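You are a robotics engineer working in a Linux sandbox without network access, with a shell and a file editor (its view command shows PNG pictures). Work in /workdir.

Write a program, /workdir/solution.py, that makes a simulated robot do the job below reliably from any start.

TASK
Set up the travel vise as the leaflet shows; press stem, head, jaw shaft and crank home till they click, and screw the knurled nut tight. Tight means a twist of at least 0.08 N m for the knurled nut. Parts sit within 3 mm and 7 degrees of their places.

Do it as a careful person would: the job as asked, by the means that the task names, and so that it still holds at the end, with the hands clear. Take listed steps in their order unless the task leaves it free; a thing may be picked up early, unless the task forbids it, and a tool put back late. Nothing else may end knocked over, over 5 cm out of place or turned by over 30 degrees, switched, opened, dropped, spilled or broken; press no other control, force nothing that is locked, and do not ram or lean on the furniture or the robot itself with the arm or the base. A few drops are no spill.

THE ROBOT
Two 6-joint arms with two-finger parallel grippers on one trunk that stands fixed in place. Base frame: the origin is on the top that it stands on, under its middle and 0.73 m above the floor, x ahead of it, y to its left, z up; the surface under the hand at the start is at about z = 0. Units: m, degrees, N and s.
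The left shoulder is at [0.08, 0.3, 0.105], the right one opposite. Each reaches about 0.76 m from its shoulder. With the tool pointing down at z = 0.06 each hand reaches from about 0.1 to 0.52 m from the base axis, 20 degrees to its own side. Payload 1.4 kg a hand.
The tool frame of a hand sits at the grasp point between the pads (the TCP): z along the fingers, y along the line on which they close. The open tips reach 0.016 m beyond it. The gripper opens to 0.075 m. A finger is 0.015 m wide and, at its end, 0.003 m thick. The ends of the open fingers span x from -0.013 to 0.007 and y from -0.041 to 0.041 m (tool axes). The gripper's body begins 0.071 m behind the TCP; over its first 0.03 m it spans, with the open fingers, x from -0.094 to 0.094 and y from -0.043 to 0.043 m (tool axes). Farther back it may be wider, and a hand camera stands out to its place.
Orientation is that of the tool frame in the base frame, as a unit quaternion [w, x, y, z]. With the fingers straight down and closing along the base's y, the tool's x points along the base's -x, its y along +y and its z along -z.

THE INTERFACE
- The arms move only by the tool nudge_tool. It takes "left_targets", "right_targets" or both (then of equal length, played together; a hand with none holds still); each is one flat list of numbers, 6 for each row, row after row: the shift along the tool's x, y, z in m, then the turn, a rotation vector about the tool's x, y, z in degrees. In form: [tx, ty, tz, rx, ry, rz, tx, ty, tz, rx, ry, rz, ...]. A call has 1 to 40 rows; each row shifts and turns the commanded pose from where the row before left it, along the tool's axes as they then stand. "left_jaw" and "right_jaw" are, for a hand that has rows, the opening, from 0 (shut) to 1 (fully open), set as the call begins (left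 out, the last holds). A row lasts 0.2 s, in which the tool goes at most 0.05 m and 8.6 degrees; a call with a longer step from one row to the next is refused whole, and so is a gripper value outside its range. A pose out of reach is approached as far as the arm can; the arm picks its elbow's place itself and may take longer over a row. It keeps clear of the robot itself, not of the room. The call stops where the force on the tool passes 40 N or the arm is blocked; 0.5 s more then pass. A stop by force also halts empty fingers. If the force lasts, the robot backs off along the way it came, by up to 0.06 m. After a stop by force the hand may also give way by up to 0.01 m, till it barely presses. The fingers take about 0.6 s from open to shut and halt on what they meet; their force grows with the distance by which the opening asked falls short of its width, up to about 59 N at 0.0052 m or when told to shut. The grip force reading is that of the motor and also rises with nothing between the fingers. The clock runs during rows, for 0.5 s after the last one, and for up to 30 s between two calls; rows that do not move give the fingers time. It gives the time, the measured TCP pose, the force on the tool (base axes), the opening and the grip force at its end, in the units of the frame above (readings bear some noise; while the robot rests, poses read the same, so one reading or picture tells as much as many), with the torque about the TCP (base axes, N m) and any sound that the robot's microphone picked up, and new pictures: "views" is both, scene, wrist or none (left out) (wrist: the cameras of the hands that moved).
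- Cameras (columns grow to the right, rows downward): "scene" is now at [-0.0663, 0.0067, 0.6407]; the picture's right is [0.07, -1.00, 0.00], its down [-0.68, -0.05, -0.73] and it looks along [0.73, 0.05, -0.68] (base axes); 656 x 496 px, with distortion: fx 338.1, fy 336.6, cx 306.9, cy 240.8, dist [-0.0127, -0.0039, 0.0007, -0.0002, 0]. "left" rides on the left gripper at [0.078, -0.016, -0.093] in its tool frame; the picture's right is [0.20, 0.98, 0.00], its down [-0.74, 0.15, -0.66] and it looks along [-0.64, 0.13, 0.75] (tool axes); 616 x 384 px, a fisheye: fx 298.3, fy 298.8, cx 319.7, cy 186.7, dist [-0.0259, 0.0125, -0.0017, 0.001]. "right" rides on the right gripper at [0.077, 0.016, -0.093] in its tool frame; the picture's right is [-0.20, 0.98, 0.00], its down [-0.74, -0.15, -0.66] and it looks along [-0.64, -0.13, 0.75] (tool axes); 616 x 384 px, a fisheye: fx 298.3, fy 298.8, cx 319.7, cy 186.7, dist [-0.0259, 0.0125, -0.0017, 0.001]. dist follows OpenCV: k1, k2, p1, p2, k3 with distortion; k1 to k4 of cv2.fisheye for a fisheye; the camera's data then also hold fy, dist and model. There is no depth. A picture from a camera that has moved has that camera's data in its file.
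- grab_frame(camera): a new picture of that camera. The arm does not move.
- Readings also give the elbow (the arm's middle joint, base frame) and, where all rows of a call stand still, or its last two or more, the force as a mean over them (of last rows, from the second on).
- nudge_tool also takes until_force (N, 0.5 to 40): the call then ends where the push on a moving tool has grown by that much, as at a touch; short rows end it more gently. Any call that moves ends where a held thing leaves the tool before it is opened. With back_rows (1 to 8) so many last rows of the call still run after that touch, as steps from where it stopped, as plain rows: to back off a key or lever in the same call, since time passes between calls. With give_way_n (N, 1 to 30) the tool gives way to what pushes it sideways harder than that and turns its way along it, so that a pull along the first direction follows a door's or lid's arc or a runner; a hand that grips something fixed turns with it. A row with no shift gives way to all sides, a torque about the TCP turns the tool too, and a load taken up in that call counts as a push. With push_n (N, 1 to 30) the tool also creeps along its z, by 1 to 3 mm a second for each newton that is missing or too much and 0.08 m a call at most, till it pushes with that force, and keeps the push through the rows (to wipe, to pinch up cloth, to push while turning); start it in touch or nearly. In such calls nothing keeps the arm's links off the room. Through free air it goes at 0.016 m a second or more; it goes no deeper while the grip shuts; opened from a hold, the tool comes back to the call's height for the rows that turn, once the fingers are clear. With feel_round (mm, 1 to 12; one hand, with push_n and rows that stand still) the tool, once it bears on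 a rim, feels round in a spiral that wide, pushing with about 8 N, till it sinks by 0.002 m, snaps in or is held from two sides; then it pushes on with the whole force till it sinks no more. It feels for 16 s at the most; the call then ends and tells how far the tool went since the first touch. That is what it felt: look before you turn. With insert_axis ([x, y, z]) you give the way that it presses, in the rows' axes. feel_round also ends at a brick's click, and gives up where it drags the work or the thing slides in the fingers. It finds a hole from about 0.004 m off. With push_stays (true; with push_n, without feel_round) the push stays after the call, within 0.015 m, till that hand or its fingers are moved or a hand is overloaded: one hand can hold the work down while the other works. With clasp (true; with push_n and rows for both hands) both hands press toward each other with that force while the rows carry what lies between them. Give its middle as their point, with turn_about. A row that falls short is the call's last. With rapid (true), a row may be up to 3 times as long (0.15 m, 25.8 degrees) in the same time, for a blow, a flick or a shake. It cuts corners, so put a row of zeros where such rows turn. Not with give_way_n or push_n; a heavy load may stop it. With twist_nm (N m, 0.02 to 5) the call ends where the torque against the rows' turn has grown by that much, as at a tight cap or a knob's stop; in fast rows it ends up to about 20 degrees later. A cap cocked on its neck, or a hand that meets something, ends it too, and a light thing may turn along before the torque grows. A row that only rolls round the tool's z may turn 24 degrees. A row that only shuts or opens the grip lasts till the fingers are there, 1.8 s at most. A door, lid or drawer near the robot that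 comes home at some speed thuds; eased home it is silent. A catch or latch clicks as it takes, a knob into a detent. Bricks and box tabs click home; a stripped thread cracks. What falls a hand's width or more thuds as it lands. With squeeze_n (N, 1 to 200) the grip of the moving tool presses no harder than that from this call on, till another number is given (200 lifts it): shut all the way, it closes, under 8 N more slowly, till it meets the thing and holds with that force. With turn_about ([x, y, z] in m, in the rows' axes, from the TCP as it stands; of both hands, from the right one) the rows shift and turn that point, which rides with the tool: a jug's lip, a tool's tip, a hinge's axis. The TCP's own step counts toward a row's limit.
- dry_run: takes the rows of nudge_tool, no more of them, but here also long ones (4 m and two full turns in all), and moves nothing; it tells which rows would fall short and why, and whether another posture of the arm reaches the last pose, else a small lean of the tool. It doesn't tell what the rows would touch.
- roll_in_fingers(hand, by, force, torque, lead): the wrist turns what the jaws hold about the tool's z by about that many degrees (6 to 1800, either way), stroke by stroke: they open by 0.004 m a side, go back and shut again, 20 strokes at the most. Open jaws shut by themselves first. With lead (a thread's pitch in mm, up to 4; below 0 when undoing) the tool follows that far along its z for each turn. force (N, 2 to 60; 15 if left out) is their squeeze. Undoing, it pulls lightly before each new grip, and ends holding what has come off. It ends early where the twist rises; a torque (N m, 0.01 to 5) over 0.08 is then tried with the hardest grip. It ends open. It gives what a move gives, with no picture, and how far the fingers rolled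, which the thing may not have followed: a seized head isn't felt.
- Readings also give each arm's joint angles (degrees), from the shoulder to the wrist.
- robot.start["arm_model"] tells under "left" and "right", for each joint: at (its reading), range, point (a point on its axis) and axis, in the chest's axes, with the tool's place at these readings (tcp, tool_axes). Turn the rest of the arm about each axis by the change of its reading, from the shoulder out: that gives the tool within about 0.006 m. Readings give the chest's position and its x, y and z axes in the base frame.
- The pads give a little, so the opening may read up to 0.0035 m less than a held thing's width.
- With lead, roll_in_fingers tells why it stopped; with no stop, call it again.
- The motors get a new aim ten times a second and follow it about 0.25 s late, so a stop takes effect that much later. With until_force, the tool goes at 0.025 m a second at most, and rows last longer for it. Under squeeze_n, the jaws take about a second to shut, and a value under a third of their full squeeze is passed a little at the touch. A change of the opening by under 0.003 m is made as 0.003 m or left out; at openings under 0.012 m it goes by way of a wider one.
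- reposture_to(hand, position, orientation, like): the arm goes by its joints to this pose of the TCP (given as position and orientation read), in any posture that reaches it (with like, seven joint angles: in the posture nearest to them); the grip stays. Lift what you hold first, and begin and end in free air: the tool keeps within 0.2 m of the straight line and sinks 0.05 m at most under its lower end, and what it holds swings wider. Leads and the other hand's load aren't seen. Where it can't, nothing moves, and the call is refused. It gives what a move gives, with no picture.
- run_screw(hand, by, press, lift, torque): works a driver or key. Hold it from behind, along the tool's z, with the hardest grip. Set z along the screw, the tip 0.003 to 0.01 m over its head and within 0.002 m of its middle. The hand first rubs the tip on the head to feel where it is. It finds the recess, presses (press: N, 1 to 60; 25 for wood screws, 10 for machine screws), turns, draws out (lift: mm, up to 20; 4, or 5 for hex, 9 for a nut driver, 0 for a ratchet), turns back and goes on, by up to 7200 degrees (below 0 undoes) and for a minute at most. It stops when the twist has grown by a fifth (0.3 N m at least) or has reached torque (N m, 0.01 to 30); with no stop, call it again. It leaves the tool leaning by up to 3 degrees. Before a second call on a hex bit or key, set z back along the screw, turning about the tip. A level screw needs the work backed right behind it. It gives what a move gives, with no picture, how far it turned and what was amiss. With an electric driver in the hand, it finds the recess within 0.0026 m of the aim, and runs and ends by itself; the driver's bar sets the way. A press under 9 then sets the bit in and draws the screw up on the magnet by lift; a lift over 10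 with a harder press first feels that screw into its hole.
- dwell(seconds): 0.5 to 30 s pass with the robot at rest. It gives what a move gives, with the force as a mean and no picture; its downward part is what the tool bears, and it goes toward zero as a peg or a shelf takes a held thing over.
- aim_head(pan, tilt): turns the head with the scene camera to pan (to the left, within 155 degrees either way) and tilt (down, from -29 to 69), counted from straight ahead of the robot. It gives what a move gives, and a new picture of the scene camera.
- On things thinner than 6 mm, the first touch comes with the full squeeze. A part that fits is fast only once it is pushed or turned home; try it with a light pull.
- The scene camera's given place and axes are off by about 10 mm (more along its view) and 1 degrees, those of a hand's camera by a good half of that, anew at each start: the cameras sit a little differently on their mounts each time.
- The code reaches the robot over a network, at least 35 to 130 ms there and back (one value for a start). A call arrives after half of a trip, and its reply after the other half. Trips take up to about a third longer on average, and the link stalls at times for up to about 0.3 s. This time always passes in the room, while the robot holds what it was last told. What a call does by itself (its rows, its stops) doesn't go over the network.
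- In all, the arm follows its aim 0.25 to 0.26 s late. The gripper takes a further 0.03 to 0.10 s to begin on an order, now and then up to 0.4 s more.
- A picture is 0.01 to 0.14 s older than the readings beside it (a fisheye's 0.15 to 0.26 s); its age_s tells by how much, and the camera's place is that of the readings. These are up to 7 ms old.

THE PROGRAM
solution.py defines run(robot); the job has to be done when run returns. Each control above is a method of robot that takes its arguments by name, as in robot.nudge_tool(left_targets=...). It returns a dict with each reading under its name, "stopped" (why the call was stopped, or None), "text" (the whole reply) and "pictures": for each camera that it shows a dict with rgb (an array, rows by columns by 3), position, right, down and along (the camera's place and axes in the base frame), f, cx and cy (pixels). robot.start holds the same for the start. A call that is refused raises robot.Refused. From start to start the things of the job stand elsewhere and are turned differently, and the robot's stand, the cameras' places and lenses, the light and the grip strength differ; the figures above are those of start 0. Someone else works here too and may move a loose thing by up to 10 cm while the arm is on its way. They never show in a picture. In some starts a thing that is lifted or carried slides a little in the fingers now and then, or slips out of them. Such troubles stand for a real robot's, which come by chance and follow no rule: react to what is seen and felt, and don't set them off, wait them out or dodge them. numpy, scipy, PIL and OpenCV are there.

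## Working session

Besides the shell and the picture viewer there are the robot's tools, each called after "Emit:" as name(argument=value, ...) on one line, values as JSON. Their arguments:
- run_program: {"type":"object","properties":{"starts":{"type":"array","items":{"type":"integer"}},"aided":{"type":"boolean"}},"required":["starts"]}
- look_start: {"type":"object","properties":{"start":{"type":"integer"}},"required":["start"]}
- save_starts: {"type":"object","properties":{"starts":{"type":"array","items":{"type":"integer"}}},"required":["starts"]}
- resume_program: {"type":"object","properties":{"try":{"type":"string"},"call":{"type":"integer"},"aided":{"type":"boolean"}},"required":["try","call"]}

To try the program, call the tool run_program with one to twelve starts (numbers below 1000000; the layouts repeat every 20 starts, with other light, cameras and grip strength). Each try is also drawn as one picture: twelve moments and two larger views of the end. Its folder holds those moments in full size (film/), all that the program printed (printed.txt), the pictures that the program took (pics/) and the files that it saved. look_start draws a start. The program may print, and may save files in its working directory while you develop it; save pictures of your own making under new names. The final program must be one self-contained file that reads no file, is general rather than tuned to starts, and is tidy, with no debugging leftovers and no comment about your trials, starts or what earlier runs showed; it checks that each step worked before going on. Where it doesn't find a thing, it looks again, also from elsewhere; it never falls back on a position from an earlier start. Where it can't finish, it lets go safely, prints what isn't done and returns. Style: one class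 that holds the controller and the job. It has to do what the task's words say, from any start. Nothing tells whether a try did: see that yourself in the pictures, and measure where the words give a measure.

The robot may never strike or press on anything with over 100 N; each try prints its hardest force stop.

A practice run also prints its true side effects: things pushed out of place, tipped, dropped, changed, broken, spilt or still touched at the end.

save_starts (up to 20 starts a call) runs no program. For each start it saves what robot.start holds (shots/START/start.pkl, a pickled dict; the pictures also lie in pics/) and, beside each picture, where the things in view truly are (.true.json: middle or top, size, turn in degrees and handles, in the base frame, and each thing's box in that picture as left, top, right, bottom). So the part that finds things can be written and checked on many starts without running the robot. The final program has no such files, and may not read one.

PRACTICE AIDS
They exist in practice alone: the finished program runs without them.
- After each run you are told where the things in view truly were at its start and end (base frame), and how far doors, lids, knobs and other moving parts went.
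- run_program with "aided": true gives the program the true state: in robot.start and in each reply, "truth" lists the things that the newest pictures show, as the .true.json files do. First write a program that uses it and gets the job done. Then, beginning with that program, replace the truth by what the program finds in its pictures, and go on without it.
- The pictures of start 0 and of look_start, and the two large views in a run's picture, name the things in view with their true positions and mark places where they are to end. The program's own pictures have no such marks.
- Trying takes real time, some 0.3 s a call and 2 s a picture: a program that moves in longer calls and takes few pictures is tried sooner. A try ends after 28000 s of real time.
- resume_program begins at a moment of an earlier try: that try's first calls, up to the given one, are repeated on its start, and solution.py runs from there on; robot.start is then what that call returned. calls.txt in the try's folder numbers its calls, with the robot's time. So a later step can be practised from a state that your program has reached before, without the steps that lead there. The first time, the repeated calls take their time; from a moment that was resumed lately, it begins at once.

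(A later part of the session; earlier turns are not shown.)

View /workdir/runs/068_start308/film.png

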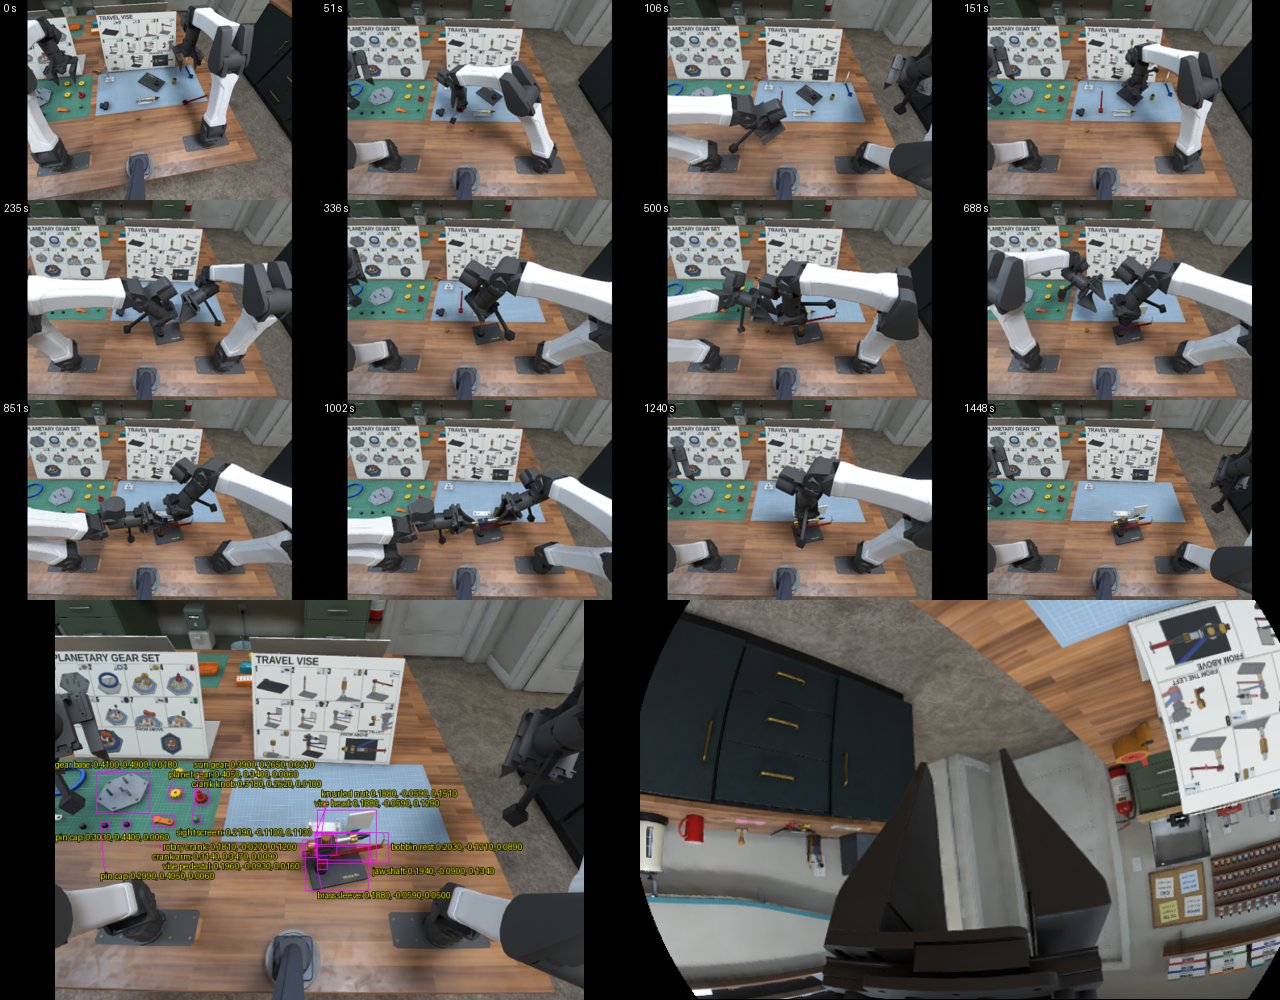

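Emit:
run_program(starts=[312,313,314,315,316,317,318,319,320,321])

```text
start 312: the program ran to its end; ended at 1491 s after 1149 calls; force stops 0; side effects: none; picture: runs/069_start312/film.png
truly, at the start (base frame, m): vise pedestal middle [0.419, -0.216, 0.016], turned 138.0 degrees; brass sleeve middle [0.44, 0.035, 0.018], turned -139.0 degrees; bobbin rest middle [0.245, -0.36, 0.023], turned -105.0 degrees; sight screen middle [0.443, -0.441, 0.033], turned 156.0 degrees; square stem middle [0.485, -0.03, 0.06], turned -90.0 degrees; vise head middle [0.226, -0.173, 0.011], turned 175.0 degrees; jaw shaft middle [0.305, -0.23, 0.024], turned 90.0 degrees; rotary crank middle [0.252, -0.031, 0.008], turned 78.0 degrees; knurled nut middle [0.586, 0.026, 0.007], turned -75.0 degrees; gear base middle [0.41, 0.34, 0.018], turned -90.0 degrees; pin cap middle [0.303, 0.29, 0.006], turned -90.0 degrees; planet gear middle [0.405, 0.19, 0.006], turned -44.0 degrees; pin cap middle [0.299, 0.345, 0.006], turned -90.0 degrees; planet gear middle [0.485, 0.205, 0.006], turned -90.0 degrees; crank arm middle [0.314, 0.197, 0.009], turned -102.0 degrees; sun gear middle [0.39, 0.115, 0.021], turned -80.0 degrees
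truly, at the end (base frame, m): vise pedestal middle [0.186, -0.089, 0.016], turned -75.0 degrees; brass sleeve middle [0.177, -0.055, 0.05], turned -164.0 degrees; bobbin rest middle [0.195, -0.116, 0.089], turned -73.0 degrees; sight screen middle [0.211, -0.104, 0.113], turned -73.0 degrees; square stem middle [0.176, -0.055, 0.066], turned -73.0 degrees; vise head middle [0.176, -0.055, 0.129], turned -75.0 degrees; jaw shaft middle [0.185, -0.086, 0.134], turned -122.0 degrees; rotary crank middle [0.168, -0.023, 0.12], turned 1.0 degrees; knurled nut middle [0.176, -0.055, 0.151], turned -147.0 degrees; pin cap middle [0.299, 0.345, 0.006], turned -90.0 degrees; pin cap middle [0.303, 0.29, 0.006], turned -90.0 degrees; planet carrier middle [0.328, 0.508, 0.004], turned -65.0 degrees; gear base middle [0.41, 0.34, 0.018], turned -90.0 degrees; crank arm middle [0.314, 0.197, 0.009], turned -102.0 degrees; ring gear middle [0.45, 0.53, 0.006], turned -76.0 degrees; planet gear middle [0.405, 0.19, 0.006], turned -44.0 degrees
trouble: stopped in row 30 (right hand): the held thing left the tool; the commanded pose is now the measured one
the pedestal is in place
the stem is in place
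the sleeve is in place
the rest is in place
the screen is in place
the head is in place
the shaft is in place
the crank is in place
the nut is in place
the vise is set up

start 313: the program ran to its end; ended at 1374 s after 1022 calls; force stops 0; side effects: none; picture: runs/069_start313/film.png
truly, at the start (base frame, m): vise pedestal middle [0.128, -0.008, 0.016], turned 77.0 degrees; brass sleeve middle [0.303, -0.043, 0.018], turned -54.0 degrees; bobbin rest middle [0.378, -0.267, 0.023], turned -89.0 degrees; sight screen middle [0.403, -0.03, 0.033], turned -140.0 degrees; square stem middle [0.435, 0.22, 0.06], turned -90.0 degrees; vise head middle [0.331, 0.101, 0.011], turned -163.0 degrees; jaw shaft middle [0.255, 0.02, 0.024], turned 90.0 degrees; rotary crank middle [0.223, 0.193, 0.008], turned 39.0 degrees; knurled nut middle [0.16, 0.099, 0.007], turned -81.0 degrees; sun gear middle [0.34, 0.365, 0.021], turned -80.0 degrees; planet gear middle [0.425, 0.375, 0.006], turned -67.0 degrees; crank knob middle [0.268, 0.362, 0.01], turned -90.0 degrees; planet gear middle [0.355, 0.44, 0.006], turned -44.0 degrees; planet gear middle [0.435, 0.455, 0.006], turned -90.0 degrees; crank arm middle [0.264, 0.447, 0.009], turned -102.0 degrees; pin cap middle [0.253, 0.54, 0.006], turned -90.0 degrees
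truly, at the end (base frame, m): vise pedestal middle [0.197, -0.096, 0.016], turned -74.0 degrees; brass sleeve middle [0.188, -0.063, 0.05], turned 15.0 degrees; bobbin rest middle [0.205, -0.124, 0.089], turned -75.0 degrees; sight screen middle [0.222, -0.112, 0.113], turned -75.0 degrees; vise head middle [0.188, -0.063, 0.129], turned -76.0 degrees; jaw shaft middle [0.195, -0.094, 0.134], turned -149.0 degrees; rotary crank middle [0.181, -0.03, 0.12], turned 5.0 degrees; knurled nut middle [0.188, -0.062, 0.151], turned -157.0 degrees; crank knob middle [0.268, 0.362, 0.01], turned -90.0 degrees; crank arm middle [0.264, 0.447, 0.009], turned -102.0 degrees; sun gear middle [0.34, 0.365, 0.021], turned -80.0 degrees; planet gear middle [0.355, 0.44, 0.006], turned -44.0 degrees; pin cap middle [0.253, 0.54, 0.006], turned -90.0 degrees; planet gear middle [0.425, 0.375, 0.006], turned -67.0 degrees; pin cap middle [0.249, 0.595, 0.006], turned -90.0 degrees; planet gear middle [0.435, 0.455, 0.006], turned -90.0 degrees
the pedestal is in place
the stem is in place
the sleeve is in place
the rest is in place
the screen is in place
the head is in place
the shaft is in place
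the crank is in place
the nut is in place
the vise is set up

start 314: the program ran to its end; ended at 1278 s after 966 calls; force stops 0; side effects: none; picture: runs/069_start314/film.png
truly, at the start (base frame, m): vise pedestal middle [0.448, -0.023, 0.016], turned -113.0 degrees; brass sleeve middle [0.405, 0.152, 0.018], turned 141.0 degrees; bobbin rest middle [0.222, -0.148, 0.023], turned -110.0 degrees; sight screen middle [0.448, -0.229, 0.033], turned -109.0 degrees; square stem middle [0.485, 0.17, 0.06], turned -90.0 degrees; vise head middle [0.293, 0.209, 0.011], turned 25.0 degrees; jaw shaft middle [0.305, -0.03, 0.024], turned 90.0 degrees; rotary crank middle [0.374, 0.207, 0.008], turned -165.0 degrees; knurled nut middle [0.172, -0.031, 0.007], turned -33.0 degrees; sun gear middle [0.39, 0.315, 0.021], turned -80.0 degrees; crank knob middle [0.318, 0.312, 0.01], turned -90.0 degrees; planet gear middle [0.475, 0.325, 0.006], turned -67.0 degrees; planet gear middle [0.405, 0.39, 0.006], turned -44.0 degrees; crank arm middle [0.314, 0.397, 0.009], turned -102.0 degrees; planet gear middle [0.485, 0.405, 0.006], turned -90.0 degrees; pin cap middle [0.303, 0.49, 0.006], turned -90.0 degrees
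truly, at the end (base frame, m): vise pedestal middle [0.192, -0.095, 0.016], turned -76.0 degrees; brass sleeve middle [0.184, -0.061, 0.05], turned 103.0 degrees; bobbin rest middle [0.199, -0.123, 0.089], turned -76.0 degrees; sight screen middle [0.215, -0.111, 0.113], turned -77.0 degrees; vise head middle [0.184, -0.061, 0.129], turned -79.0 degrees; jaw shaft middle [0.19, -0.093, 0.133], turned 14.0 degrees; rotary crank middle [0.177, -0.029, 0.121], turned 154.0 degrees; knurled nut middle [0.184, -0.062, 0.151], turned -78.0 degrees; crank arm middle [0.314, 0.397, 0.009], turned -102.0 degrees; crank knob middle [0.318, 0.312, 0.01], turned -90.0 degrees; pin cap middle [0.303, 0.49, 0.006], turned -90.0 degrees; sun gear middle [0.39, 0.315, 0.021], turned -80.0 degrees; planet gear middle [0.405, 0.39, 0.006], turned -44.0 degrees; pin cap middle [0.299, 0.545, 0.006], turned -90.0 degrees; gear base middle [0.41, 0.54, 0.018], turned -90.0 degrees; planet gear middle [0.475, 0.325, 0.006], turned -67.0 degrees
the pedestal is in place
the stem is in place
the sleeve is in place
the rest is in place
the screen is in place
the head is in place
the shaft is in place
the crank is in place
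the nut is in place
the vise is set up

start 315: the program ran to its end; ended at 1378 s after 1070 calls; force stops 0; side effects: none; picture: runs/069_start315/film.png
truly, at the start (base frame, m): vise pedestal middle [0.446, -0.103, 0.016], turned -96.0 degrees; brass sleeve middle [0.427, 0.056, 0.018], turned 149.0 degrees; bobbin rest middle [0.454, -0.46, 0.023], turned -14.0 degrees; sight screen middle [0.319, -0.324, 0.033], turned 177.0 degrees; square stem middle [0.485, 0.07, 0.06], turned -90.0 degrees; vise head middle [0.537, 0.161, 0.011], turned 172.0 degrees; jaw shaft middle [0.305, -0.13, 0.024], turned 90.0 degrees; rotary crank middle [0.312, 0.003, 0.008], turned 137.0 degrees; knurled nut middle [0.293, -0.235, 0.007], turned 69.0 degrees; planet gear middle [0.405, 0.29, 0.006], turned -44.0 degrees; sun gear middle [0.39, 0.215, 0.021], turned -80.0 degrees; crank arm middle [0.314, 0.297, 0.009], turned -102.0 degrees; planet gear middle [0.485, 0.305, 0.006], turned -90.0 degrees; planet gear middle [0.475, 0.225, 0.006], turned -67.0 degrees; crank knob middle [0.318, 0.212, 0.01], turned -90.0 degrees; pin cap middle [0.303, 0.39, 0.006], turned -90.0 degrees
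truly, at the end (base frame, m): vise pedestal middle [0.202, -0.096, 0.016], turned -76.0 degrees; brass sleeve middle [0.194, -0.062, 0.05], turned 104.0 degrees; bobbin rest middle [0.21, -0.124, 0.089], turned -76.0 degrees; sight screen middle [0.226, -0.112, 0.113], turned -76.0 degrees; square stem middle [0.194, -0.062, 0.066], turned -166.0 degrees; vise head middle [0.194, -0.062, 0.129], turned -79.0 degrees; jaw shaft middle [0.2, -0.093, 0.134], turned 10.0 degrees; rotary crank middle [0.187, -0.03, 0.12], turned 0.0 degrees; knurled nut middle [0.193, -0.062, 0.151], turned -162.0 degrees; pin cap middle [0.303, 0.39, 0.006], turned -90.0 degrees; pin cap middle [0.299, 0.445, 0.006], turned -90.0 degrees; crank arm middle [0.314, 0.297, 0.009], turned -102.0 degrees; gear base middle [0.41, 0.44, 0.018], turned -90.0 degrees; crank knob middle [0.318, 0.212, 0.01], turned -90.0 degrees; planet gear middle [0.405, 0.29, 0.006], turned -44.0 degrees; sun gear middle [0.39, 0.215, 0.021], turned -80.0 degrees
the pedestal is in place
the stem is in place
the sleeve is in place
the rest is in place
the screen is in place
the head is in place
the shaft is in place
the crank is in place
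the nut is in place
the vise is set up

start 316: the program ran to its end; ended at 1238 s after 998 calls; force stops 0; side effects: none; picture: runs/069_start316/film.png
truly, at the start (base frame, m): vise pedestal middle [0.377, 0.035, 0.016], turned 9.0 degrees; brass sleeve middle [0.39, 0.148, 0.018], turned -37.0 degrees; bobbin rest middle [0.239, -0.158, 0.023], turned -28.0 degrees; sight screen middle [0.455, -0.286, 0.033], turned -3.0 degrees; square stem middle [0.435, 0.22, 0.06], turned -90.0 degrees; vise head middle [0.307, 0.179, 0.011], turned -124.0 degrees; jaw shaft middle [0.255, 0.02, 0.024], turned 90.0 degrees; rotary crank middle [0.181, 0.038, 0.008], turned 157.0 degrees; knurled nut middle [0.417, -0.156, 0.007], turned -146.0 degrees; sun gear middle [0.34, 0.365, 0.021], turned -80.0 degrees; planet gear middle [0.425, 0.375, 0.006], turned -67.0 degrees; crank knob middle [0.268, 0.362, 0.01], turned -90.0 degrees; planet gear middle [0.355, 0.44, 0.006], turned -44.0 degrees; planet gear middle [0.435, 0.455, 0.006], turned -90.0 degrees; crank arm middle [0.264, 0.447, 0.009], turned -102.0 degrees; pin cap middle [0.253, 0.54, 0.006], turned -90.0 degrees
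truly, at the end (base frame, m): vise pedestal middle [0.19, -0.089, 0.016], turned -75.0 degrees; brass sleeve middle [0.181, -0.056, 0.05], turned -76.0 degrees; bobbin rest middle [0.197, -0.118, 0.089], turned -76.0 degrees; sight screen middle [0.214, -0.106, 0.113], turned -76.0 degrees; vise head middle [0.181, -0.056, 0.129], turned -78.0 degrees; jaw shaft middle [0.188, -0.087, 0.134], turned 12.0 degrees; rotary crank middle [0.175, -0.023, 0.12], turned -4.0 degrees; knurled nut middle [0.181, -0.055, 0.151], turned 164.0 degrees; crank knob middle [0.268, 0.362, 0.01], turned -90.0 degrees; crank arm middle [0.264, 0.447, 0.009], turned -102.0 degrees; sun gear middle [0.34, 0.365, 0.021], turned -80.0 degrees; planet gear middle [0.355, 0.44, 0.006], turned -44.0 degrees; pin cap middle [0.253, 0.54, 0.006], turned -90.0 degrees; planet gear middle [0.425, 0.375, 0.006], turned -67.0 degrees; planet gear middle [0.435, 0.455, 0.006], turned -90.0 degrees; pin cap middle [0.249, 0.595, 0.006], turned -90.0 degrees
the pedestal is in place
the stem is in place
the sleeve is in place
the rest is in place
the screen is in place
the head is in place
the shaft is in place
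the crank is in place
the nut is in place
the vise is set up

start 317: the program ran to its end; ended at 1366 s after 1086 calls; force stops 0; side effects: none; picture: runs/069_start317/film.png
truly, at the start (base frame, m): vise pedestal middle [0.421, -0.026, 0.016], turned -101.0 degrees; brass sleeve middle [0.469, -0.151, 0.018], turned 152.0 degrees; bobbin rest middle [0.243, -0.192, 0.023], turned -8.0 degrees; sight screen middle [0.423, -0.267, 0.033], turned 52.0 degrees; square stem middle [0.485, 0.17, 0.06], turned -90.0 degrees; vise head middle [0.518, -0.068, 0.011], turned -84.0 degrees; jaw shaft middle [0.305, -0.03, 0.024], turned 90.0 degrees; rotary crank middle [0.227, 0.027, 0.008], turned 155.0 degrees; knurled nut middle [0.182, -0.027, 0.007], turned -71.0 degrees; sun gear middle [0.39, 0.315, 0.021], turned -80.0 degrees; crank knob middle [0.318, 0.312, 0.01], turned -90.0 degrees; planet gear middle [0.475, 0.325, 0.006], turned -67.0 degrees; planet gear middle [0.405, 0.39, 0.006], turned -44.0 degrees; crank arm middle [0.314, 0.397, 0.009], turned -102.0 degrees; planet gear middle [0.485, 0.405, 0.006], turned -90.0 degrees; pin cap middle [0.303, 0.49, 0.006], turned -90.0 degrees
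truly, at the end (base frame, m): vise pedestal middle [0.188, -0.094, 0.016], turned -77.0 degrees; brass sleeve middle [0.18, -0.06, 0.05], turned -167.0 degrees; bobbin rest middle [0.194, -0.123, 0.089], turned -77.0 degrees; sight screen middle [0.211, -0.111, 0.113], turned -77.0 degrees; square stem middle [0.18, -0.06, 0.066], turned -167.0 degrees; vise head middle [0.18, -0.06, 0.129], turned -79.0 degrees; jaw shaft middle [0.186, -0.092, 0.134], turned 68.0 degrees; rotary crank middle [0.174, -0.028, 0.12], turned 17.0 degrees; knurled nut middle [0.18, -0.06, 0.151], turned 55.0 degrees; crank arm middle [0.314, 0.397, 0.009], turned -102.0 degrees; crank knob middle [0.318, 0.312, 0.01], turned -90.0 degrees; pin cap middle [0.303, 0.49, 0.006], turned -90.0 degrees; sun gear middle [0.39, 0.315, 0.021], turned -80.0 degrees; planet gear middle [0.405, 0.39, 0.006], turned -44.0 degrees; pin cap middle [0.299, 0.545, 0.006], turned -90.0 degrees; gear base middle [0.41, 0.54, 0.018], turned -90.0 degrees
the pedestal is in place
the stem is in place
the sleeve is in place
the rest is in place
the screen is in place
the head is in place
the shaft is in place
the crank is in place
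the nut is in place
the vise is set up

start 318: the program ran to its end; ended at 1395 s after 1036 calls; force stops 0; side effects: none; picture: runs/069_start318/film.png
truly, at the start (base frame, m): vise pedestal middle [0.438, -0.356, 0.016], turned -107.0 degrees; brass sleeve middle [0.361, -0.09, 0.018], turned -112.0 degrees; bobbin rest middle [0.195, -0.435, 0.023], turned -97.0 degrees; sight screen middle [0.415, -0.551, 0.033], turned -178.0 degrees; square stem middle [0.485, -0.13, 0.06], turned -90.0 degrees; vise head middle [0.395, -0.148, 0.011], turned 163.0 degrees; jaw shaft middle [0.305, -0.33, 0.024], turned 90.0 degrees; rotary crank middle [0.317, -0.215, 0.008], turned -39.0 degrees; knurled nut middle [0.47, -0.206, 0.007], turned -112.0 degrees; gear base middle [0.41, 0.24, 0.018], turned -90.0 degrees; pin cap middle [0.299, 0.245, 0.006], turned -90.0 degrees; planet carrier middle [0.328, 0.408, 0.004], turned -65.0 degrees; pin cap middle [0.303, 0.19, 0.006], turned -90.0 degrees; ring gear middle [0.45, 0.43, 0.006], turned -76.0 degrees; planet gear middle [0.405, 0.09, 0.006], turned -44.0 degrees; planet gear middle [0.485, 0.105, 0.006], turned -90.0 degrees
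truly, at the end (base frame, m): vise pedestal middle [0.185, -0.098, 0.016], turned -76.0 degrees; brass sleeve middle [0.177, -0.064, 0.05], turned -166.0 degrees; bobbin rest middle [0.193, -0.126, 0.089], turned -76.0 degrees; sight screen middle [0.209, -0.114, 0.113], turned -76.0 degrees; square stem middle [0.177, -0.064, 0.066], turned -76.0 degrees; vise head middle [0.177, -0.064, 0.129], turned -78.0 degrees; jaw shaft middle [0.184, -0.095, 0.134], turned 32.0 degrees; rotary crank middle [0.17, -0.032, 0.12], turned 29.0 degrees; knurled nut middle [0.177, -0.064, 0.151], turned -5.0 degrees; planet carrier middle [0.328, 0.408, 0.004], turned -65.0 degrees; pin cap middle [0.299, 0.245, 0.006], turned -90.0 degrees; ring gear middle [0.45, 0.43, 0.006], turned -76.0 degrees; pin cap middle [0.303, 0.19, 0.006], turned -90.0 degrees; gear base middle [0.41, 0.24, 0.018], turned -90.0 degrees; crank arm middle [0.314, 0.097, 0.009], turned -102.0 degrees; travel vise leaflet middle [0.63, -0.367, 0.133], turned -90.0 degrees
trouble: stopped in row 34 (right hand): the held thing left the tool; the commanded pose is now the measured one
the pedestal is in place
the stem is in place
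the sleeve is in place
the rest is in place
the screen is in place
the head is in place
the shaft is in place
trouble: stopped in row 1 (right hand): the held thing left the tool; the commanded pose is now the measured one
trouble: stopped in row 5 (right hand): the held thing left the tool; the commanded pose is now the measured one
the crank is in place
the nut is in place
the vise is set up

start 319: the program ran to its end; ended at 1437 s after 1125 calls; force stops 0; side effects: none; picture: runs/069_start319/film.png
truly, at the start (base frame, m): vise pedestal middle [0.333, 0.21, 0.016], turned -17.0 degrees; brass sleeve middle [0.474, 0.162, 0.018], turned 68.0 degrees; bobbin rest middle [0.235, -0.132, 0.023], turned 14.0 degrees; sight screen middle [0.428, -0.136, 0.033], turned 3.0 degrees; square stem middle [0.485, 0.22, 0.06], turned -90.0 degrees; vise head middle [0.568, 0.297, 0.011], turned -27.0 degrees; jaw shaft middle [0.305, 0.02, 0.024], turned 90.0 degrees; rotary crank middle [0.484, 0.319, 0.008], turned 168.0 degrees; knurled nut middle [0.353, -0.003, 0.007], turned 36.0 degrees; sun gear middle [0.39, 0.365, 0.021], turned -80.0 degrees; crank knob middle [0.318, 0.362, 0.01], turned -90.0 degrees; planet gear middle [0.475, 0.375, 0.006], turned -67.0 degrees; planet gear middle [0.405, 0.44, 0.006], turned -44.0 degrees; crank arm middle [0.314, 0.447, 0.009], turned -102.0 degrees; planet gear middle [0.485, 0.455, 0.006], turned -90.0 degrees; pin cap middle [0.303, 0.54, 0.006], turned -90.0 degrees
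truly, at the end (base frame, m): vise pedestal middle [0.194, -0.096, 0.016], turned -76.0 degrees; brass sleeve middle [0.186, -0.062, 0.05], turned 13.0 degrees; bobbin rest middle [0.2, -0.124, 0.089], turned -78.0 degrees; sight screen middle [0.217, -0.113, 0.113], turned -78.0 degrees; vise head middle [0.186, -0.062, 0.129], turned -79.0 degrees; jaw shaft middle [0.191, -0.093, 0.134], turned -3.0 degrees; rotary crank middle [0.179, -0.03, 0.12], turned -166.0 degrees; knurled nut middle [0.185, -0.062, 0.151], turned -20.0 degrees; crank knob middle [0.318, 0.362, 0.01], turned -90.0 degrees; crank arm middle [0.314, 0.447, 0.009], turned -102.0 degrees; sun gear middle [0.39, 0.365, 0.021], turned -80.0 degrees; pin cap middle [0.303, 0.54, 0.006], turned -90.0 degrees; planet gear middle [0.405, 0.44, 0.006], turned -44.0 degrees; pin cap middle [0.299, 0.595, 0.006], turned -90.0 degrees; planet gear middle [0.475, 0.375, 0.006], turned -67.0 degrees; planet gear middle [0.485, 0.455, 0.006], turned -90.0 degrees
the pedestal is in place
the stem is in place
the sleeve is in place
the rest is in place
the screen is in place
the head is in place
the shaft is in place
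trouble: stopped in row 6 (left hand): the held thing left the tool; the commanded pose is now the measured one
the crank is in place
the nut is in place
the vise is set up

start 320: the program ran to its end; ended at 1470 s after 1106 calls; force stops 0; side effects: none; picture: runs/069_start320/film.png
truly, at the start (base frame, m): vise pedestal middle [0.458, -0.019, 0.016], turned -177.0 degrees; brass sleeve middle [0.467, 0.079, 0.018], turned -114.0 degrees; bobbin rest middle [0.292, 0.137, 0.023], turned 70.0 degrees; sight screen middle [0.45, -0.23, 0.033], turned 129.0 degrees; square stem middle [0.485, 0.17, 0.06], turned -90.0 degrees; vise head middle [0.345, -0.186, 0.011], turned -93.0 degrees; jaw shaft middle [0.305, -0.03, 0.024], turned 90.0 degrees; rotary crank middle [0.421, 0.211, 0.008], turned 131.0 degrees; knurled nut middle [0.373, -0.12, 0.007], turned -169.0 degrees; sun gear middle [0.39, 0.315, 0.021], turned -80.0 degrees; crank knob middle [0.318, 0.312, 0.01], turned -90.0 degrees; planet gear middle [0.475, 0.325, 0.006], turned -67.0 degrees; planet gear middle [0.405, 0.39, 0.006], turned -44.0 degrees; crank arm middle [0.314, 0.397, 0.009], turned -102.0 degrees; planet gear middle [0.485, 0.405, 0.006], turned -90.0 degrees; pin cap middle [0.303, 0.49, 0.006], turned -90.0 degrees
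truly, at the end (base frame, m): vise pedestal middle [0.198, -0.091, 0.016], turned -75.0 degrees; brass sleeve middle [0.189, -0.057, 0.05], turned -164.0 degrees; bobbin rest middle [0.208, -0.119, 0.089], turned -73.0 degrees; sight screen middle [0.224, -0.106, 0.113], turned -73.0 degrees; vise head middle [0.189, -0.058, 0.129], turned -74.0 degrees; jaw shaft middle [0.197, -0.089, 0.134], turned 19.0 degrees; rotary crank middle [0.179, -0.026, 0.121], turned 167.0 degrees; knurled nut middle [0.189, -0.058, 0.151], turned 145.0 degrees; crank arm middle [0.314, 0.397, 0.009], turned -102.0 degrees; crank knob middle [0.318, 0.312, 0.01], turned -90.0 degrees; pin cap middle [0.303, 0.49, 0.006], turned -90.0 degrees; sun gear middle [0.39, 0.315, 0.021], turned -80.0 degrees; planet gear middle [0.405, 0.39, 0.006], turned -44.0 degrees; pin cap middle [0.299, 0.545, 0.006], turned -90.0 degrees; gear base middle [0.41, 0.54, 0.018], turned -90.0 degrees; planet gear middle [0.475, 0.325, 0.006], turned -67.0 degrees
trouble: stopped in row 9 (right hand): the held thing left the tool; the commanded pose is now the measured one
the pedestal is in place
trouble: the stem meets something short of its place
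the stem is in place
the sleeve is in place
the rest is in place
the screen is in place
the head is in place
the shaft is in place
the crank is in place
the nut is in place
the vise is set up

start 321: the program ran to its end; ended at 1700 s after 1239 calls; force stops 0; side effects: none; picture: runs/069_start321/film.png
truly, at the start (base frame, m): vise pedestal middle [0.139, -0.016, 0.016], turned -90.0 degrees; brass sleeve middle [0.205, 0.293, 0.018], turned 168.0 degrees; bobbin rest middle [0.212, -0.185, 0.023], turned -19.0 degrees; sight screen middle [0.335, -0.294, 0.033], turned -4.0 degrees; square stem middle [0.435, 0.22, 0.06], turned -90.0 degrees; vise head middle [0.399, -0.115, 0.011], turned -121.0 degrees; jaw shaft middle [0.255, 0.02, 0.024], turned 90.0 degrees; rotary crank middle [0.295, 0.127, 0.008], turned 48.0 degrees; knurled nut middle [0.254, -0.106, 0.007], turned -123.0 degrees; sun gear middle [0.34, 0.365, 0.021], turned -80.0 degrees; planet gear middle [0.425, 0.375, 0.006], turned -67.0 degrees; crank knob middle [0.268, 0.362, 0.01], turned -90.0 degrees; planet gear middle [0.355, 0.44, 0.006], turned -44.0 degrees; planet gear middle [0.435, 0.455, 0.006], turned -90.0 degrees; crank arm middle [0.264, 0.447, 0.009], turned -102.0 degrees; pin cap middle [0.253, 0.54, 0.006], turned -90.0 degrees
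truly, at the end (base frame, m): vise pedestal middle [0.182, -0.095, 0.016], turned -76.0 degrees; brass sleeve middle [0.173, -0.061, 0.05], turned -76.0 degrees; bobbin rest middle [0.189, -0.123, 0.089], turned -76.0 degrees; sight screen middle [0.206, -0.111, 0.113], turned -76.0 degrees; square stem middle [0.174, -0.061, 0.066], turned -76.0 degrees; vise head middle [0.174, -0.061, 0.129], turned -78.0 degrees; jaw shaft middle [0.18, -0.092, 0.134], turned 12.0 degrees; rotary crank middle [0.167, -0.029, 0.12], turned 27.0 degrees; knurled nut middle [0.174, -0.061, 0.151], turned -152.0 degrees; crank knob middle [0.268, 0.362, 0.01], turned -90.0 degrees; sun gear middle [0.34, 0.365, 0.021], turned -80.0 degrees; crank arm middle [0.264, 0.447, 0.009], turned -102.0 degrees; planet gear middle [0.355, 0.44, 0.006], turned -44.0 degrees; pin cap middle [0.253, 0.54, 0.006], turned -90.0 degrees; planet gear middle [0.425, 0.375, 0.006], turned -67.0 degrees; planet gear middle [0.435, 0.455, 0.006], turned -90.0 degrees
the pedestal is in place
trouble: stopped in row 16 (left hand): the held thing left the tool; the commanded pose is now the measured one
the stem is in place
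the sleeve is in place
the rest is in place
the screen is in place
the head is in place
the shaft is in place
trouble: stopped in row 22 (left hand): the held thing left the tool; the commanded pose is now the measured one
the crank is in place
the nut is in place
the vise is set up
```

```bash
cd /workdir; cat dev/endcheck.py | head -60; ls runs/069_start321; head -c 1500 runs/069_start321/calls.txt; echo; for d in runs/068_* runs/069_*; do echo -n "$d clicks: "; grep -ci "click" $d/calls.txt; done
```

```text
"""Measures reported end states (pasted on stdin) against the parts' places."""
import re, sys, numpy as np
PLACES = {'brass sleeve': (0, 0, 50), 'square stem': (0, 0, 66), 'bobbin rest': (63.5, 0, 89), 'sight screen': (55.5, 18.5, 113),
          'vise head': (0.4, 0, 129), 'jaw shaft': (31.3, 0, 134), 'rotary crank': (-32.9, 0, 120), 'knurled nut': (0, 0, 151)}
for line in sys.stdin:
    tag, line = line.split(':', 1)
    things = {m[0].strip(): (np.array(eval(m[1])) * 1000, float(m[2])) for m in re.findall(r'([a-z ]+) middle (\[.*?\]), turned (-?[\d.]+)', line)}
    p, yaw = things['vise pedestal']
    c, s = np.cos(np.radians(yaw)), np.sin(np.radians(yaw))
    R = np.array([[c, -s, 0], [s, c, 0], [0, 0, 1]])
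    out = []
    for name, place in PLACES.items():
        if name in things:
            q, y = things[name]
            local = R.T @ (q - p) + [35, 0, 16]
            d = np.linalg.norm(local - place)
            dy = (y - yaw + 180) % 360 - 180
            out.append(f"{name.split()[1]} {d:.1f}mm" + (f"/{dy:+.0f}" if name.split()[1] in ('rest', 'screen', 'head') else ''))
    print(tag, ' '.join(out))
calls.txt
film
film.png
pics
printed.txt
solution.py
1 3.5 s nudge_tool
2 4.7 s aim_head
3 25.2 s nudge_tool
4 25.3 s grab_frame
5 28.9 s nudge_tool
6 29.7 s nudge_tool
7 29.8 s grab_frame
8 30.9 s nudge_tool
9 31.7 s nudge_tool
10 31.9 s grab_frame
11 33.3 s nudge_tool
12 34.2 s nudge_tool
13 35.4 s nudge_tool
14 37.2 s nudge_tool
15 37.3 s grab_frame
16 42.1 s nudge_tool
17 43.1 s nudge_tool
18 43.9 s nudge_tool
19 44.1 s grab_frame
20 45.0 s nudge_tool
21 45.8 s nudge_tool
22 46.6 s nudge_tool
23 47.4 s nudge_tool
24 48.5 s nudge_tool
25 49.5 s nudge_tool
26 51.4 s nudge_tool
27 51.5 s grab_frame
28 55.7 s nudge_tool
29 55.9 s grab_frame
30 62.9 s nudge_tool
31 68.8 s nudge_tool
32 69.6 s nudge_tool
33 70.4 s nudge_tool
34 70.5 s grab_frame
35 71.9 s nudge_tool
36 72.7 s nudge_tool
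37 72.8 s grab_frame
38 74.1 s nudge_tool
39 75.0 s nudge_tool
40 75.9 s nudge_tool
41 76.7 s nudge_tool
42 77.6 s nudge_tool
43 78.7 s nudge_tool
44 79.5 s nudge_tool
45 81.0 s nudge_tool
46 82.8 s nudge_tool
47 82.9 s grab_frame
48 87.5 s nudge_tool
49 88.5 s nudge_tool
50 89.4 s nudge_tool
51 89.5 s grab_frame
52 90.7 s nudge_tool
53 91.5 s nudge_tool
54 92.4 s nudge_tool
55 93.2 s nudge_tool
56 94.0 s nudge_tool
57 95.0 s nudge_tool
58 95.8 s nudge_tool
59 96.8 s nudge_tool
60 97.7 s nudge_tool
61 98.7 s nudge_tool
62 99.5 s nudge_tool
63 101.3 s nudge_tool
64 101.4 s grab_frame
65 108.0 s nudge_tool
66 112.2 s nudge_tool
67 112.4 s grab_frame
68 116.6 s nudge_tool
69 117.4 s nudge_tool
70 118.3 s nudge_tool
71 119.1 s nudge_tool
72 119.2 s gr
runs/068_start300 clicks: 0
runs/068_start301 clicks: 0
runs/068_start302 clicks: 0
runs/068_start303 clicks: 0
runs/068_start304 clicks: 0
runs/068_start305 clicks: 0
runs/068_start306 clicks: 0
runs/068_start307 clicks: 0
runs/068_start308 clicks: 0
runs/068_start309 clicks: 0
runs/068_start310 clicks: 0
runs/068_start311 clicks: 0
runs/069_start312 clicks: 0
runs/069_start313 clicks: 0
runs/069_start314 clicks: 0
runs/069_start315 clicks: 0
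runs/069_start316 clicks: 0
runs/069_start317 clicks: 0
runs/069_start318 clicks: 0
runs/069_start319 clicks: 0
runs/069_start320 clicks: 0
runs/069_start321 clicks: 0
```

View /workdir/runs/069_start320/film.png

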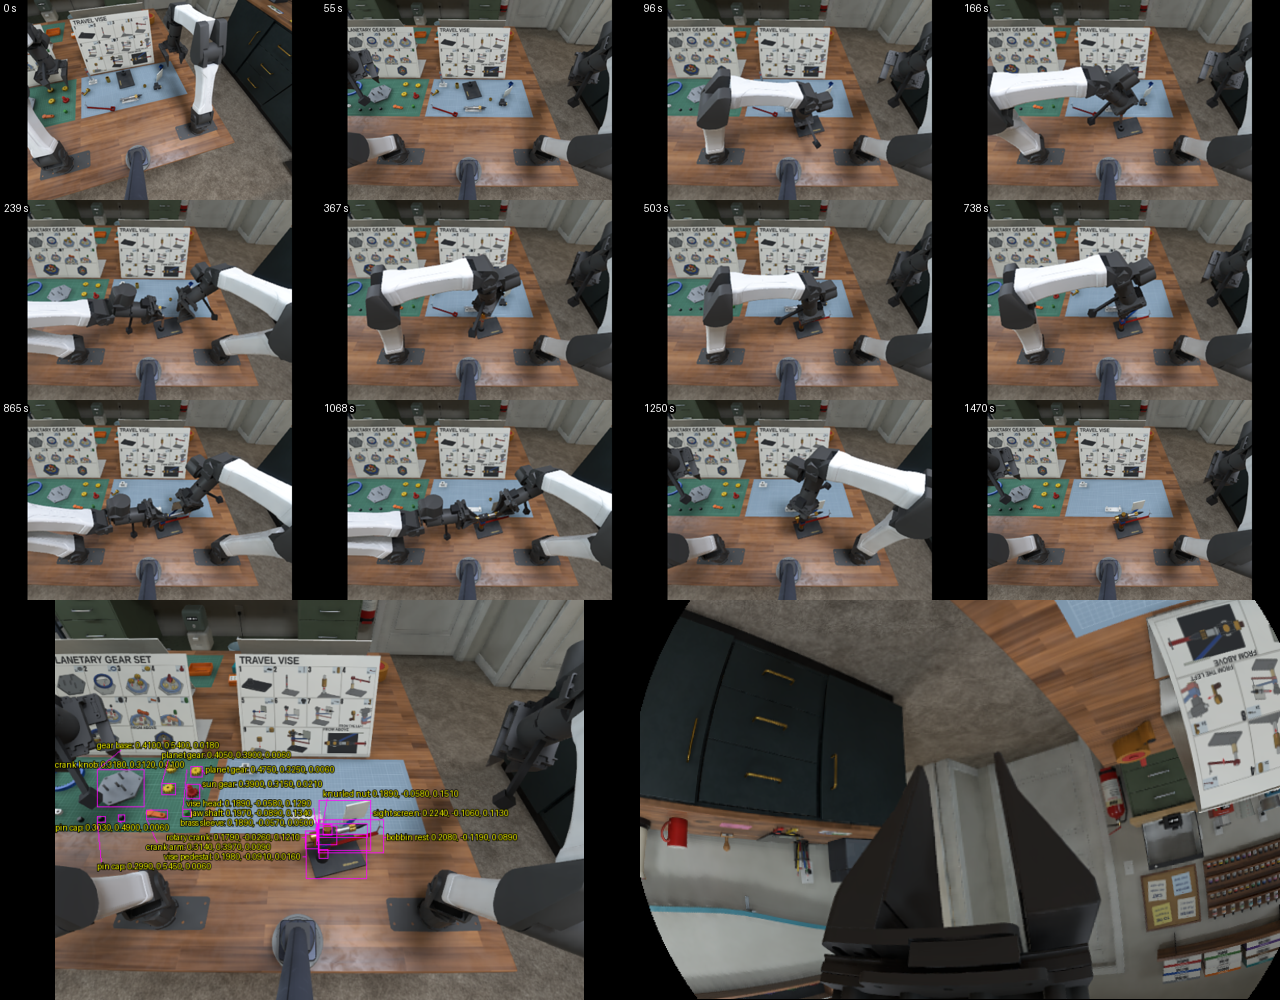

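```bash
cd /workdir; python dev/endcheck.py <<'E'
312: vise pedestal middle [0.186, -0.089, 0.016], turned -75.0 degrees; brass sleeve middle [0.177, -0.055, 0.05], turned -164.0 degrees; bobbin rest middle [0.195, -0.116, 0.089], turned -73.0 degrees; sight screen middle [0.211, -0.104, 0.113], turned -73.0 degrees; square stem middle [0.176, -0.055, 0.066], turned -73.0 degrees; vise head middle [0.176, -0.055, 0.129], turned -75.0 degrees; jaw shaft middle [0.185, -0.086, 0.134], turned -122.0 degrees; rotary crank middle [0.168, -0.023, 0.12], turned 1.0 degrees; knurled nut middle [0.176, -0.055, 0.151], turned -147.0 degrees
313: vise pedestal middle [0.197, -0.096, 0.016], turned -74.0 degrees; brass sleeve middle [0.188, -0.063, 0.05], turned 15.0 degrees; bobbin rest middle [0.205, -0.124, 0.089], turned -75.0 degrees; sight screen middle [0.222, -0.112, 0.113], turned -75.0 degrees; vise head middle [0.188, -0.063, 0.129], turned -76.0 degrees; jaw shaft middle [0.195, -0.094, 0.134], turned -149.0 degrees; rotary crank middle [0.181, -0.03, 0.12], turned 5.0 degrees; knurled nut middle [0.188, -0.062, 0.151], turned -157.0 degrees
314: vise pedestal middle [0.192, -0.095, 0.016], turned -76.0 degrees; brass sleeve middle [0.184, -0.061, 0.05], turned 103.0 degrees; bobbin rest middle [0.199, -0.123, 0.089], turned -76.0 degrees; sight screen middle [0.215, -0.111, 0.113], turned -77.0 degrees; vise head middle [0.184, -0.061, 0.129], turned -79.0 degrees; jaw shaft middle [0.19, -0.093, 0.133], turned 14.0 degrees; rotary crank middle [0.177, -0.029, 0.121], turned 154.0 degrees; knurled nut middle [0.184, -0.062, 0.151], turned -78.0 degrees
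315: vise pedestal middle [0.202, -0.096, 0.016], turned -76.0 degrees; brass sleeve middle [0.194, -0.062, 0.05], turned 104.0 degrees; bobbin rest middle [0.21, -0.124, 0.089], turned -76.0 degrees; sight screen middle [0.226, -0.112, 0.113], turned -76.0 degrees; square stem middle [0.194, -0.062, 0.066], turned -166.0 degrees; vise head middle [0.194, -0.062, 0.129], turned -79.0 degrees; jaw shaft middle [0.2, -0.093, 0.134], turned 10.0 degrees; rotary crank middle [0.187, -0.03, 0.12], turned 0.0 degrees; knurled nut middle [0.193, -0.062, 0.151], turned -162.0 degrees
316: vise pedestal middle [0.19, -0.089, 0.016], turned -75.0 degrees; brass sleeve middle [0.181, -0.056, 0.05], turned -76.0 degrees; bobbin rest middle [0.197, -0.118, 0.089], turned -76.0 degrees; sight screen middle [0.214, -0.106, 0.113], turned -76.0 degrees; vise head middle [0.181, -0.056, 0.129], turned -78.0 degrees; jaw shaft middle [0.188, -0.087, 0.134], turned 12.0 degrees; rotary crank middle [0.175, -0.023, 0.12], turned -4.0 degrees; knurled nut middle [0.181, -0.055, 0.151], turned 164.0 degrees
317: vise pedestal middle [0.188, -0.094, 0.016], turned -77.0 degrees; brass sleeve middle [0.18, -0.06, 0.05], turned -167.0 degrees; bobbin rest middle [0.194, -0.123, 0.089], turned -77.0 degrees; sight screen middle [0.211, -0.111, 0.113], turned -77.0 degrees; square stem middle [0.18, -0.06, 0.066], turned -167.0 degrees; vise head middle [0.18, -0.06, 0.129], turned -79.0 degrees; jaw shaft middle [0.186, -0.092, 0.134], turned 68.0 degrees; rotary crank middle [0.174, -0.028, 0.12], turned 17.0 degrees; knurled nut middle [0.18, -0.06, 0.151], turned 55.0 degrees
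318: vise pedestal middle [0.185, -0.098, 0.016], turned -76.0 degrees; brass sleeve middle [0.177, -0.064, 0.05], turned -166.0 degrees; bobbin rest middle [0.193, -0.126, 0.089], turned -76.0 degrees; sight screen middle [0.209, -0.114, 0.113], turned -76.0 degrees; square stem middle [0.177, -0.064, 0.066], turned -76.0 degrees; vise head middle [0.177, -0.064, 0.129], turned -78.0 degrees; jaw shaft middle [0.184, -0.095, 0.134], turned 32.0 degrees; rotary crank middle [0.17, -0.032, 0.12], turned 29.0 degrees; knurled nut middle [0.177, -0.064, 0.151], turned -5.0 degrees
319: vise pedestal middle [0.194, -0.096, 0.016], turned -76.0 degrees; brass sleeve middle [0.186, -0.062, 0.05], turned 13.0 degrees; bobbin rest middle [0.2, -0.124, 0.089], turned -78.0 degrees; sight screen middle [0.217, -0.113, 0.113], turned -78.0 degrees; vise head middle [0.186, -0.062, 0.129], turned -79.0 degrees; jaw shaft middle [0.191, -0.093, 0.134], turned -3.0 degrees; rotary crank middle [0.179, -0.03, 0.12], turned -166.0 degrees; knurled nut middle [0.185, -0.062, 0.151], turned -20.0 degrees
320: vise pedestal middle [0.198, -0.091, 0.016], turned -75.0 degrees; brass sleeve middle [0.189, -0.057, 0.05], turned -164.0 degrees; bobbin rest middle [0.208, -0.119, 0.089], turned -73.0 degrees; sight screen middle [0.224, -0.106, 0.113], turned -73.0 degrees; vise head middle [0.189, -0.058, 0.129], turned -74.0 degrees; jaw shaft middle [0.197, -0.089, 0.134], turned 19.0 degrees; rotary crank middle [0.179, -0.026, 0.121], turned 167.0 degrees; knurled nut middle [0.189, -0.058, 0.151], turned 145.0 degrees
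321: vise pedestal middle [0.182, -0.095, 0.016], turned -76.0 degrees; brass sleeve middle [0.173, -0.061, 0.05], turned -76.0 degrees; bobbin rest middle [0.189, -0.123, 0.089], turned -76.0 degrees; sight screen middle [0.206, -0.111, 0.113], turned -76.0 degrees; square stem middle [0.174, -0.061, 0.066], turned -76.0 degrees; vise head middle [0.174, -0.061, 0.129], turned -78.0 degrees; jaw shaft middle [0.18, -0.092, 0.134], turned 12.0 degrees; rotary crank middle [0.167, -0.029, 0.12], turned 27.0 degrees; knurled nut middle [0.174, -0.061, 0.151], turned -152.0 degrees
E
cat runs/068_*/printed.txt runs/069_*/printed.txt | sort | sed 's/row [0-9]* ([a-z]* hand)/row N/' | sort | uniq -c; grep -l "left the tool" runs/068_*/printed.txt runs/069_*/printed.txt | wc -l; cmp solution.py runs/069_start321/solution.py && echo same; grep -n -i "click" solution.py | head -30; grep -n -E "open\(|truth|pickle|imwrite|\.save\(" solution.py | head
```

```text
312 sleeve 0.2mm stem 1.0mm rest 1.7mm/+2 screen 1.8mm/+2 head 1.2mm/+0 shaft 0.6mm crank 0.6mm nut 1.0mm
313 sleeve 0.9mm rest 0.6mm/-1 screen 2.1mm/-1 head 0.6mm/-2 shaft 1.8mm crank 2.8mm nut 0.7mm
314 sleeve 0.5mm rest 0.4mm/+0 screen 0.6mm/-1 head 0.6mm/-3 shaft 2.2mm crank 1.7mm nut 1.1mm
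315 sleeve 0.5mm stem 0.5mm rest 1.2mm/+0 screen 1.2mm/+0 head 0.6mm/-3 shaft 1.3mm crank 1.4mm nut 0.5mm
316 sleeve 0.8mm rest 1.5mm/-1 screen 2.2mm/-1 head 0.4mm/-3 shaft 1.9mm crank 2.6mm nut 0.2mm
317 sleeve 0.2mm stem 0.2mm rest 1.3mm/+0 screen 1.2mm/+0 head 0.4mm/-2 shaft 2.0mm crank 1.3mm nut 0.2mm
318 sleeve 0.5mm stem 0.5mm rest 1.2mm/+0 screen 1.2mm/+0 head 0.6mm/-2 shaft 0.6mm crank 1.4mm nut 0.5mm
319 sleeve 0.5mm rest 1.0mm/-2 screen 1.6mm/-2 head 0.6mm/-3 shaft 2.2mm crank 1.4mm nut 0.5mm
320 sleeve 0.2mm rest 2.7mm/+2 screen 2.8mm/+2 head 0.4mm/+1 shaft 1.6mm crank 1.8mm nut 0.8mm
321 sleeve 0.5mm stem 0.5mm rest 0.4mm/+0 screen 1.2mm/+0 head 0.6mm/-2 shaft 1.3mm crank 1.4mm nut 0.5mm
     22 the crank is in place
     22 the head is in place
     22 the nut is in place
     22 the pedestal is in place
     22 the rest is in place
     22 the screen is in place
     22 the shaft is in place
     22 the sleeve is in place
     22 the stem is in place
     22 the vise is set up
     17 trouble: stopped in row N: the held thing left the tool; the commanded pose is now the measured one
      1 trouble: the screen slipped out of the fingers
      1 trouble: the stem meets something short of its place
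9
same
880:def fit_on(parent, seat, way, travel, mouth, clicks=False, turns=1):
882:    the other first, whether it clicks, and in how many turns about its way it may sit."""
884:                  way=way, travel=travel * MM, mouth=np.array(mouth) * MM, clicks=clicks)
924:        self.site, self.helper, self.steady_aim, self.move, self.clicked = SITE, None, None, None, set()
1246:        if re.search('heard:.*(snap|click)', reply['text']):
1247:            self.clicked.update(filter(None, map(self.held, HANDS)))
2186:        """Pushes a part home with a growing force, until it clicks."""
2192:            if name in self.clicked:
2194:        self.push(hand, self.holding(name, seat, 0 if name in self.clicked else depth), 0 * X, 5)
2195:        if name not in self.clicked:
2196:            raise RuntimeError(f'the {name} did not click')
2281:        elif fit.clicks:
2294:        loose = spread(3, 1 + (1 if name in self.clicked else 3) * np.abs(fit.way))
2355:        """Puts a part into the vise, and makes sure that it has clicked or that it sits there."""
2359:            if name not in self.clicked:
2361:                if not self.leave(name, HOME * (fit.clicks and name not in self.clicked)) and name not in self.clicked:
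2364:            if name in self.clicked or not fit.clicks and self.sits(name):
```

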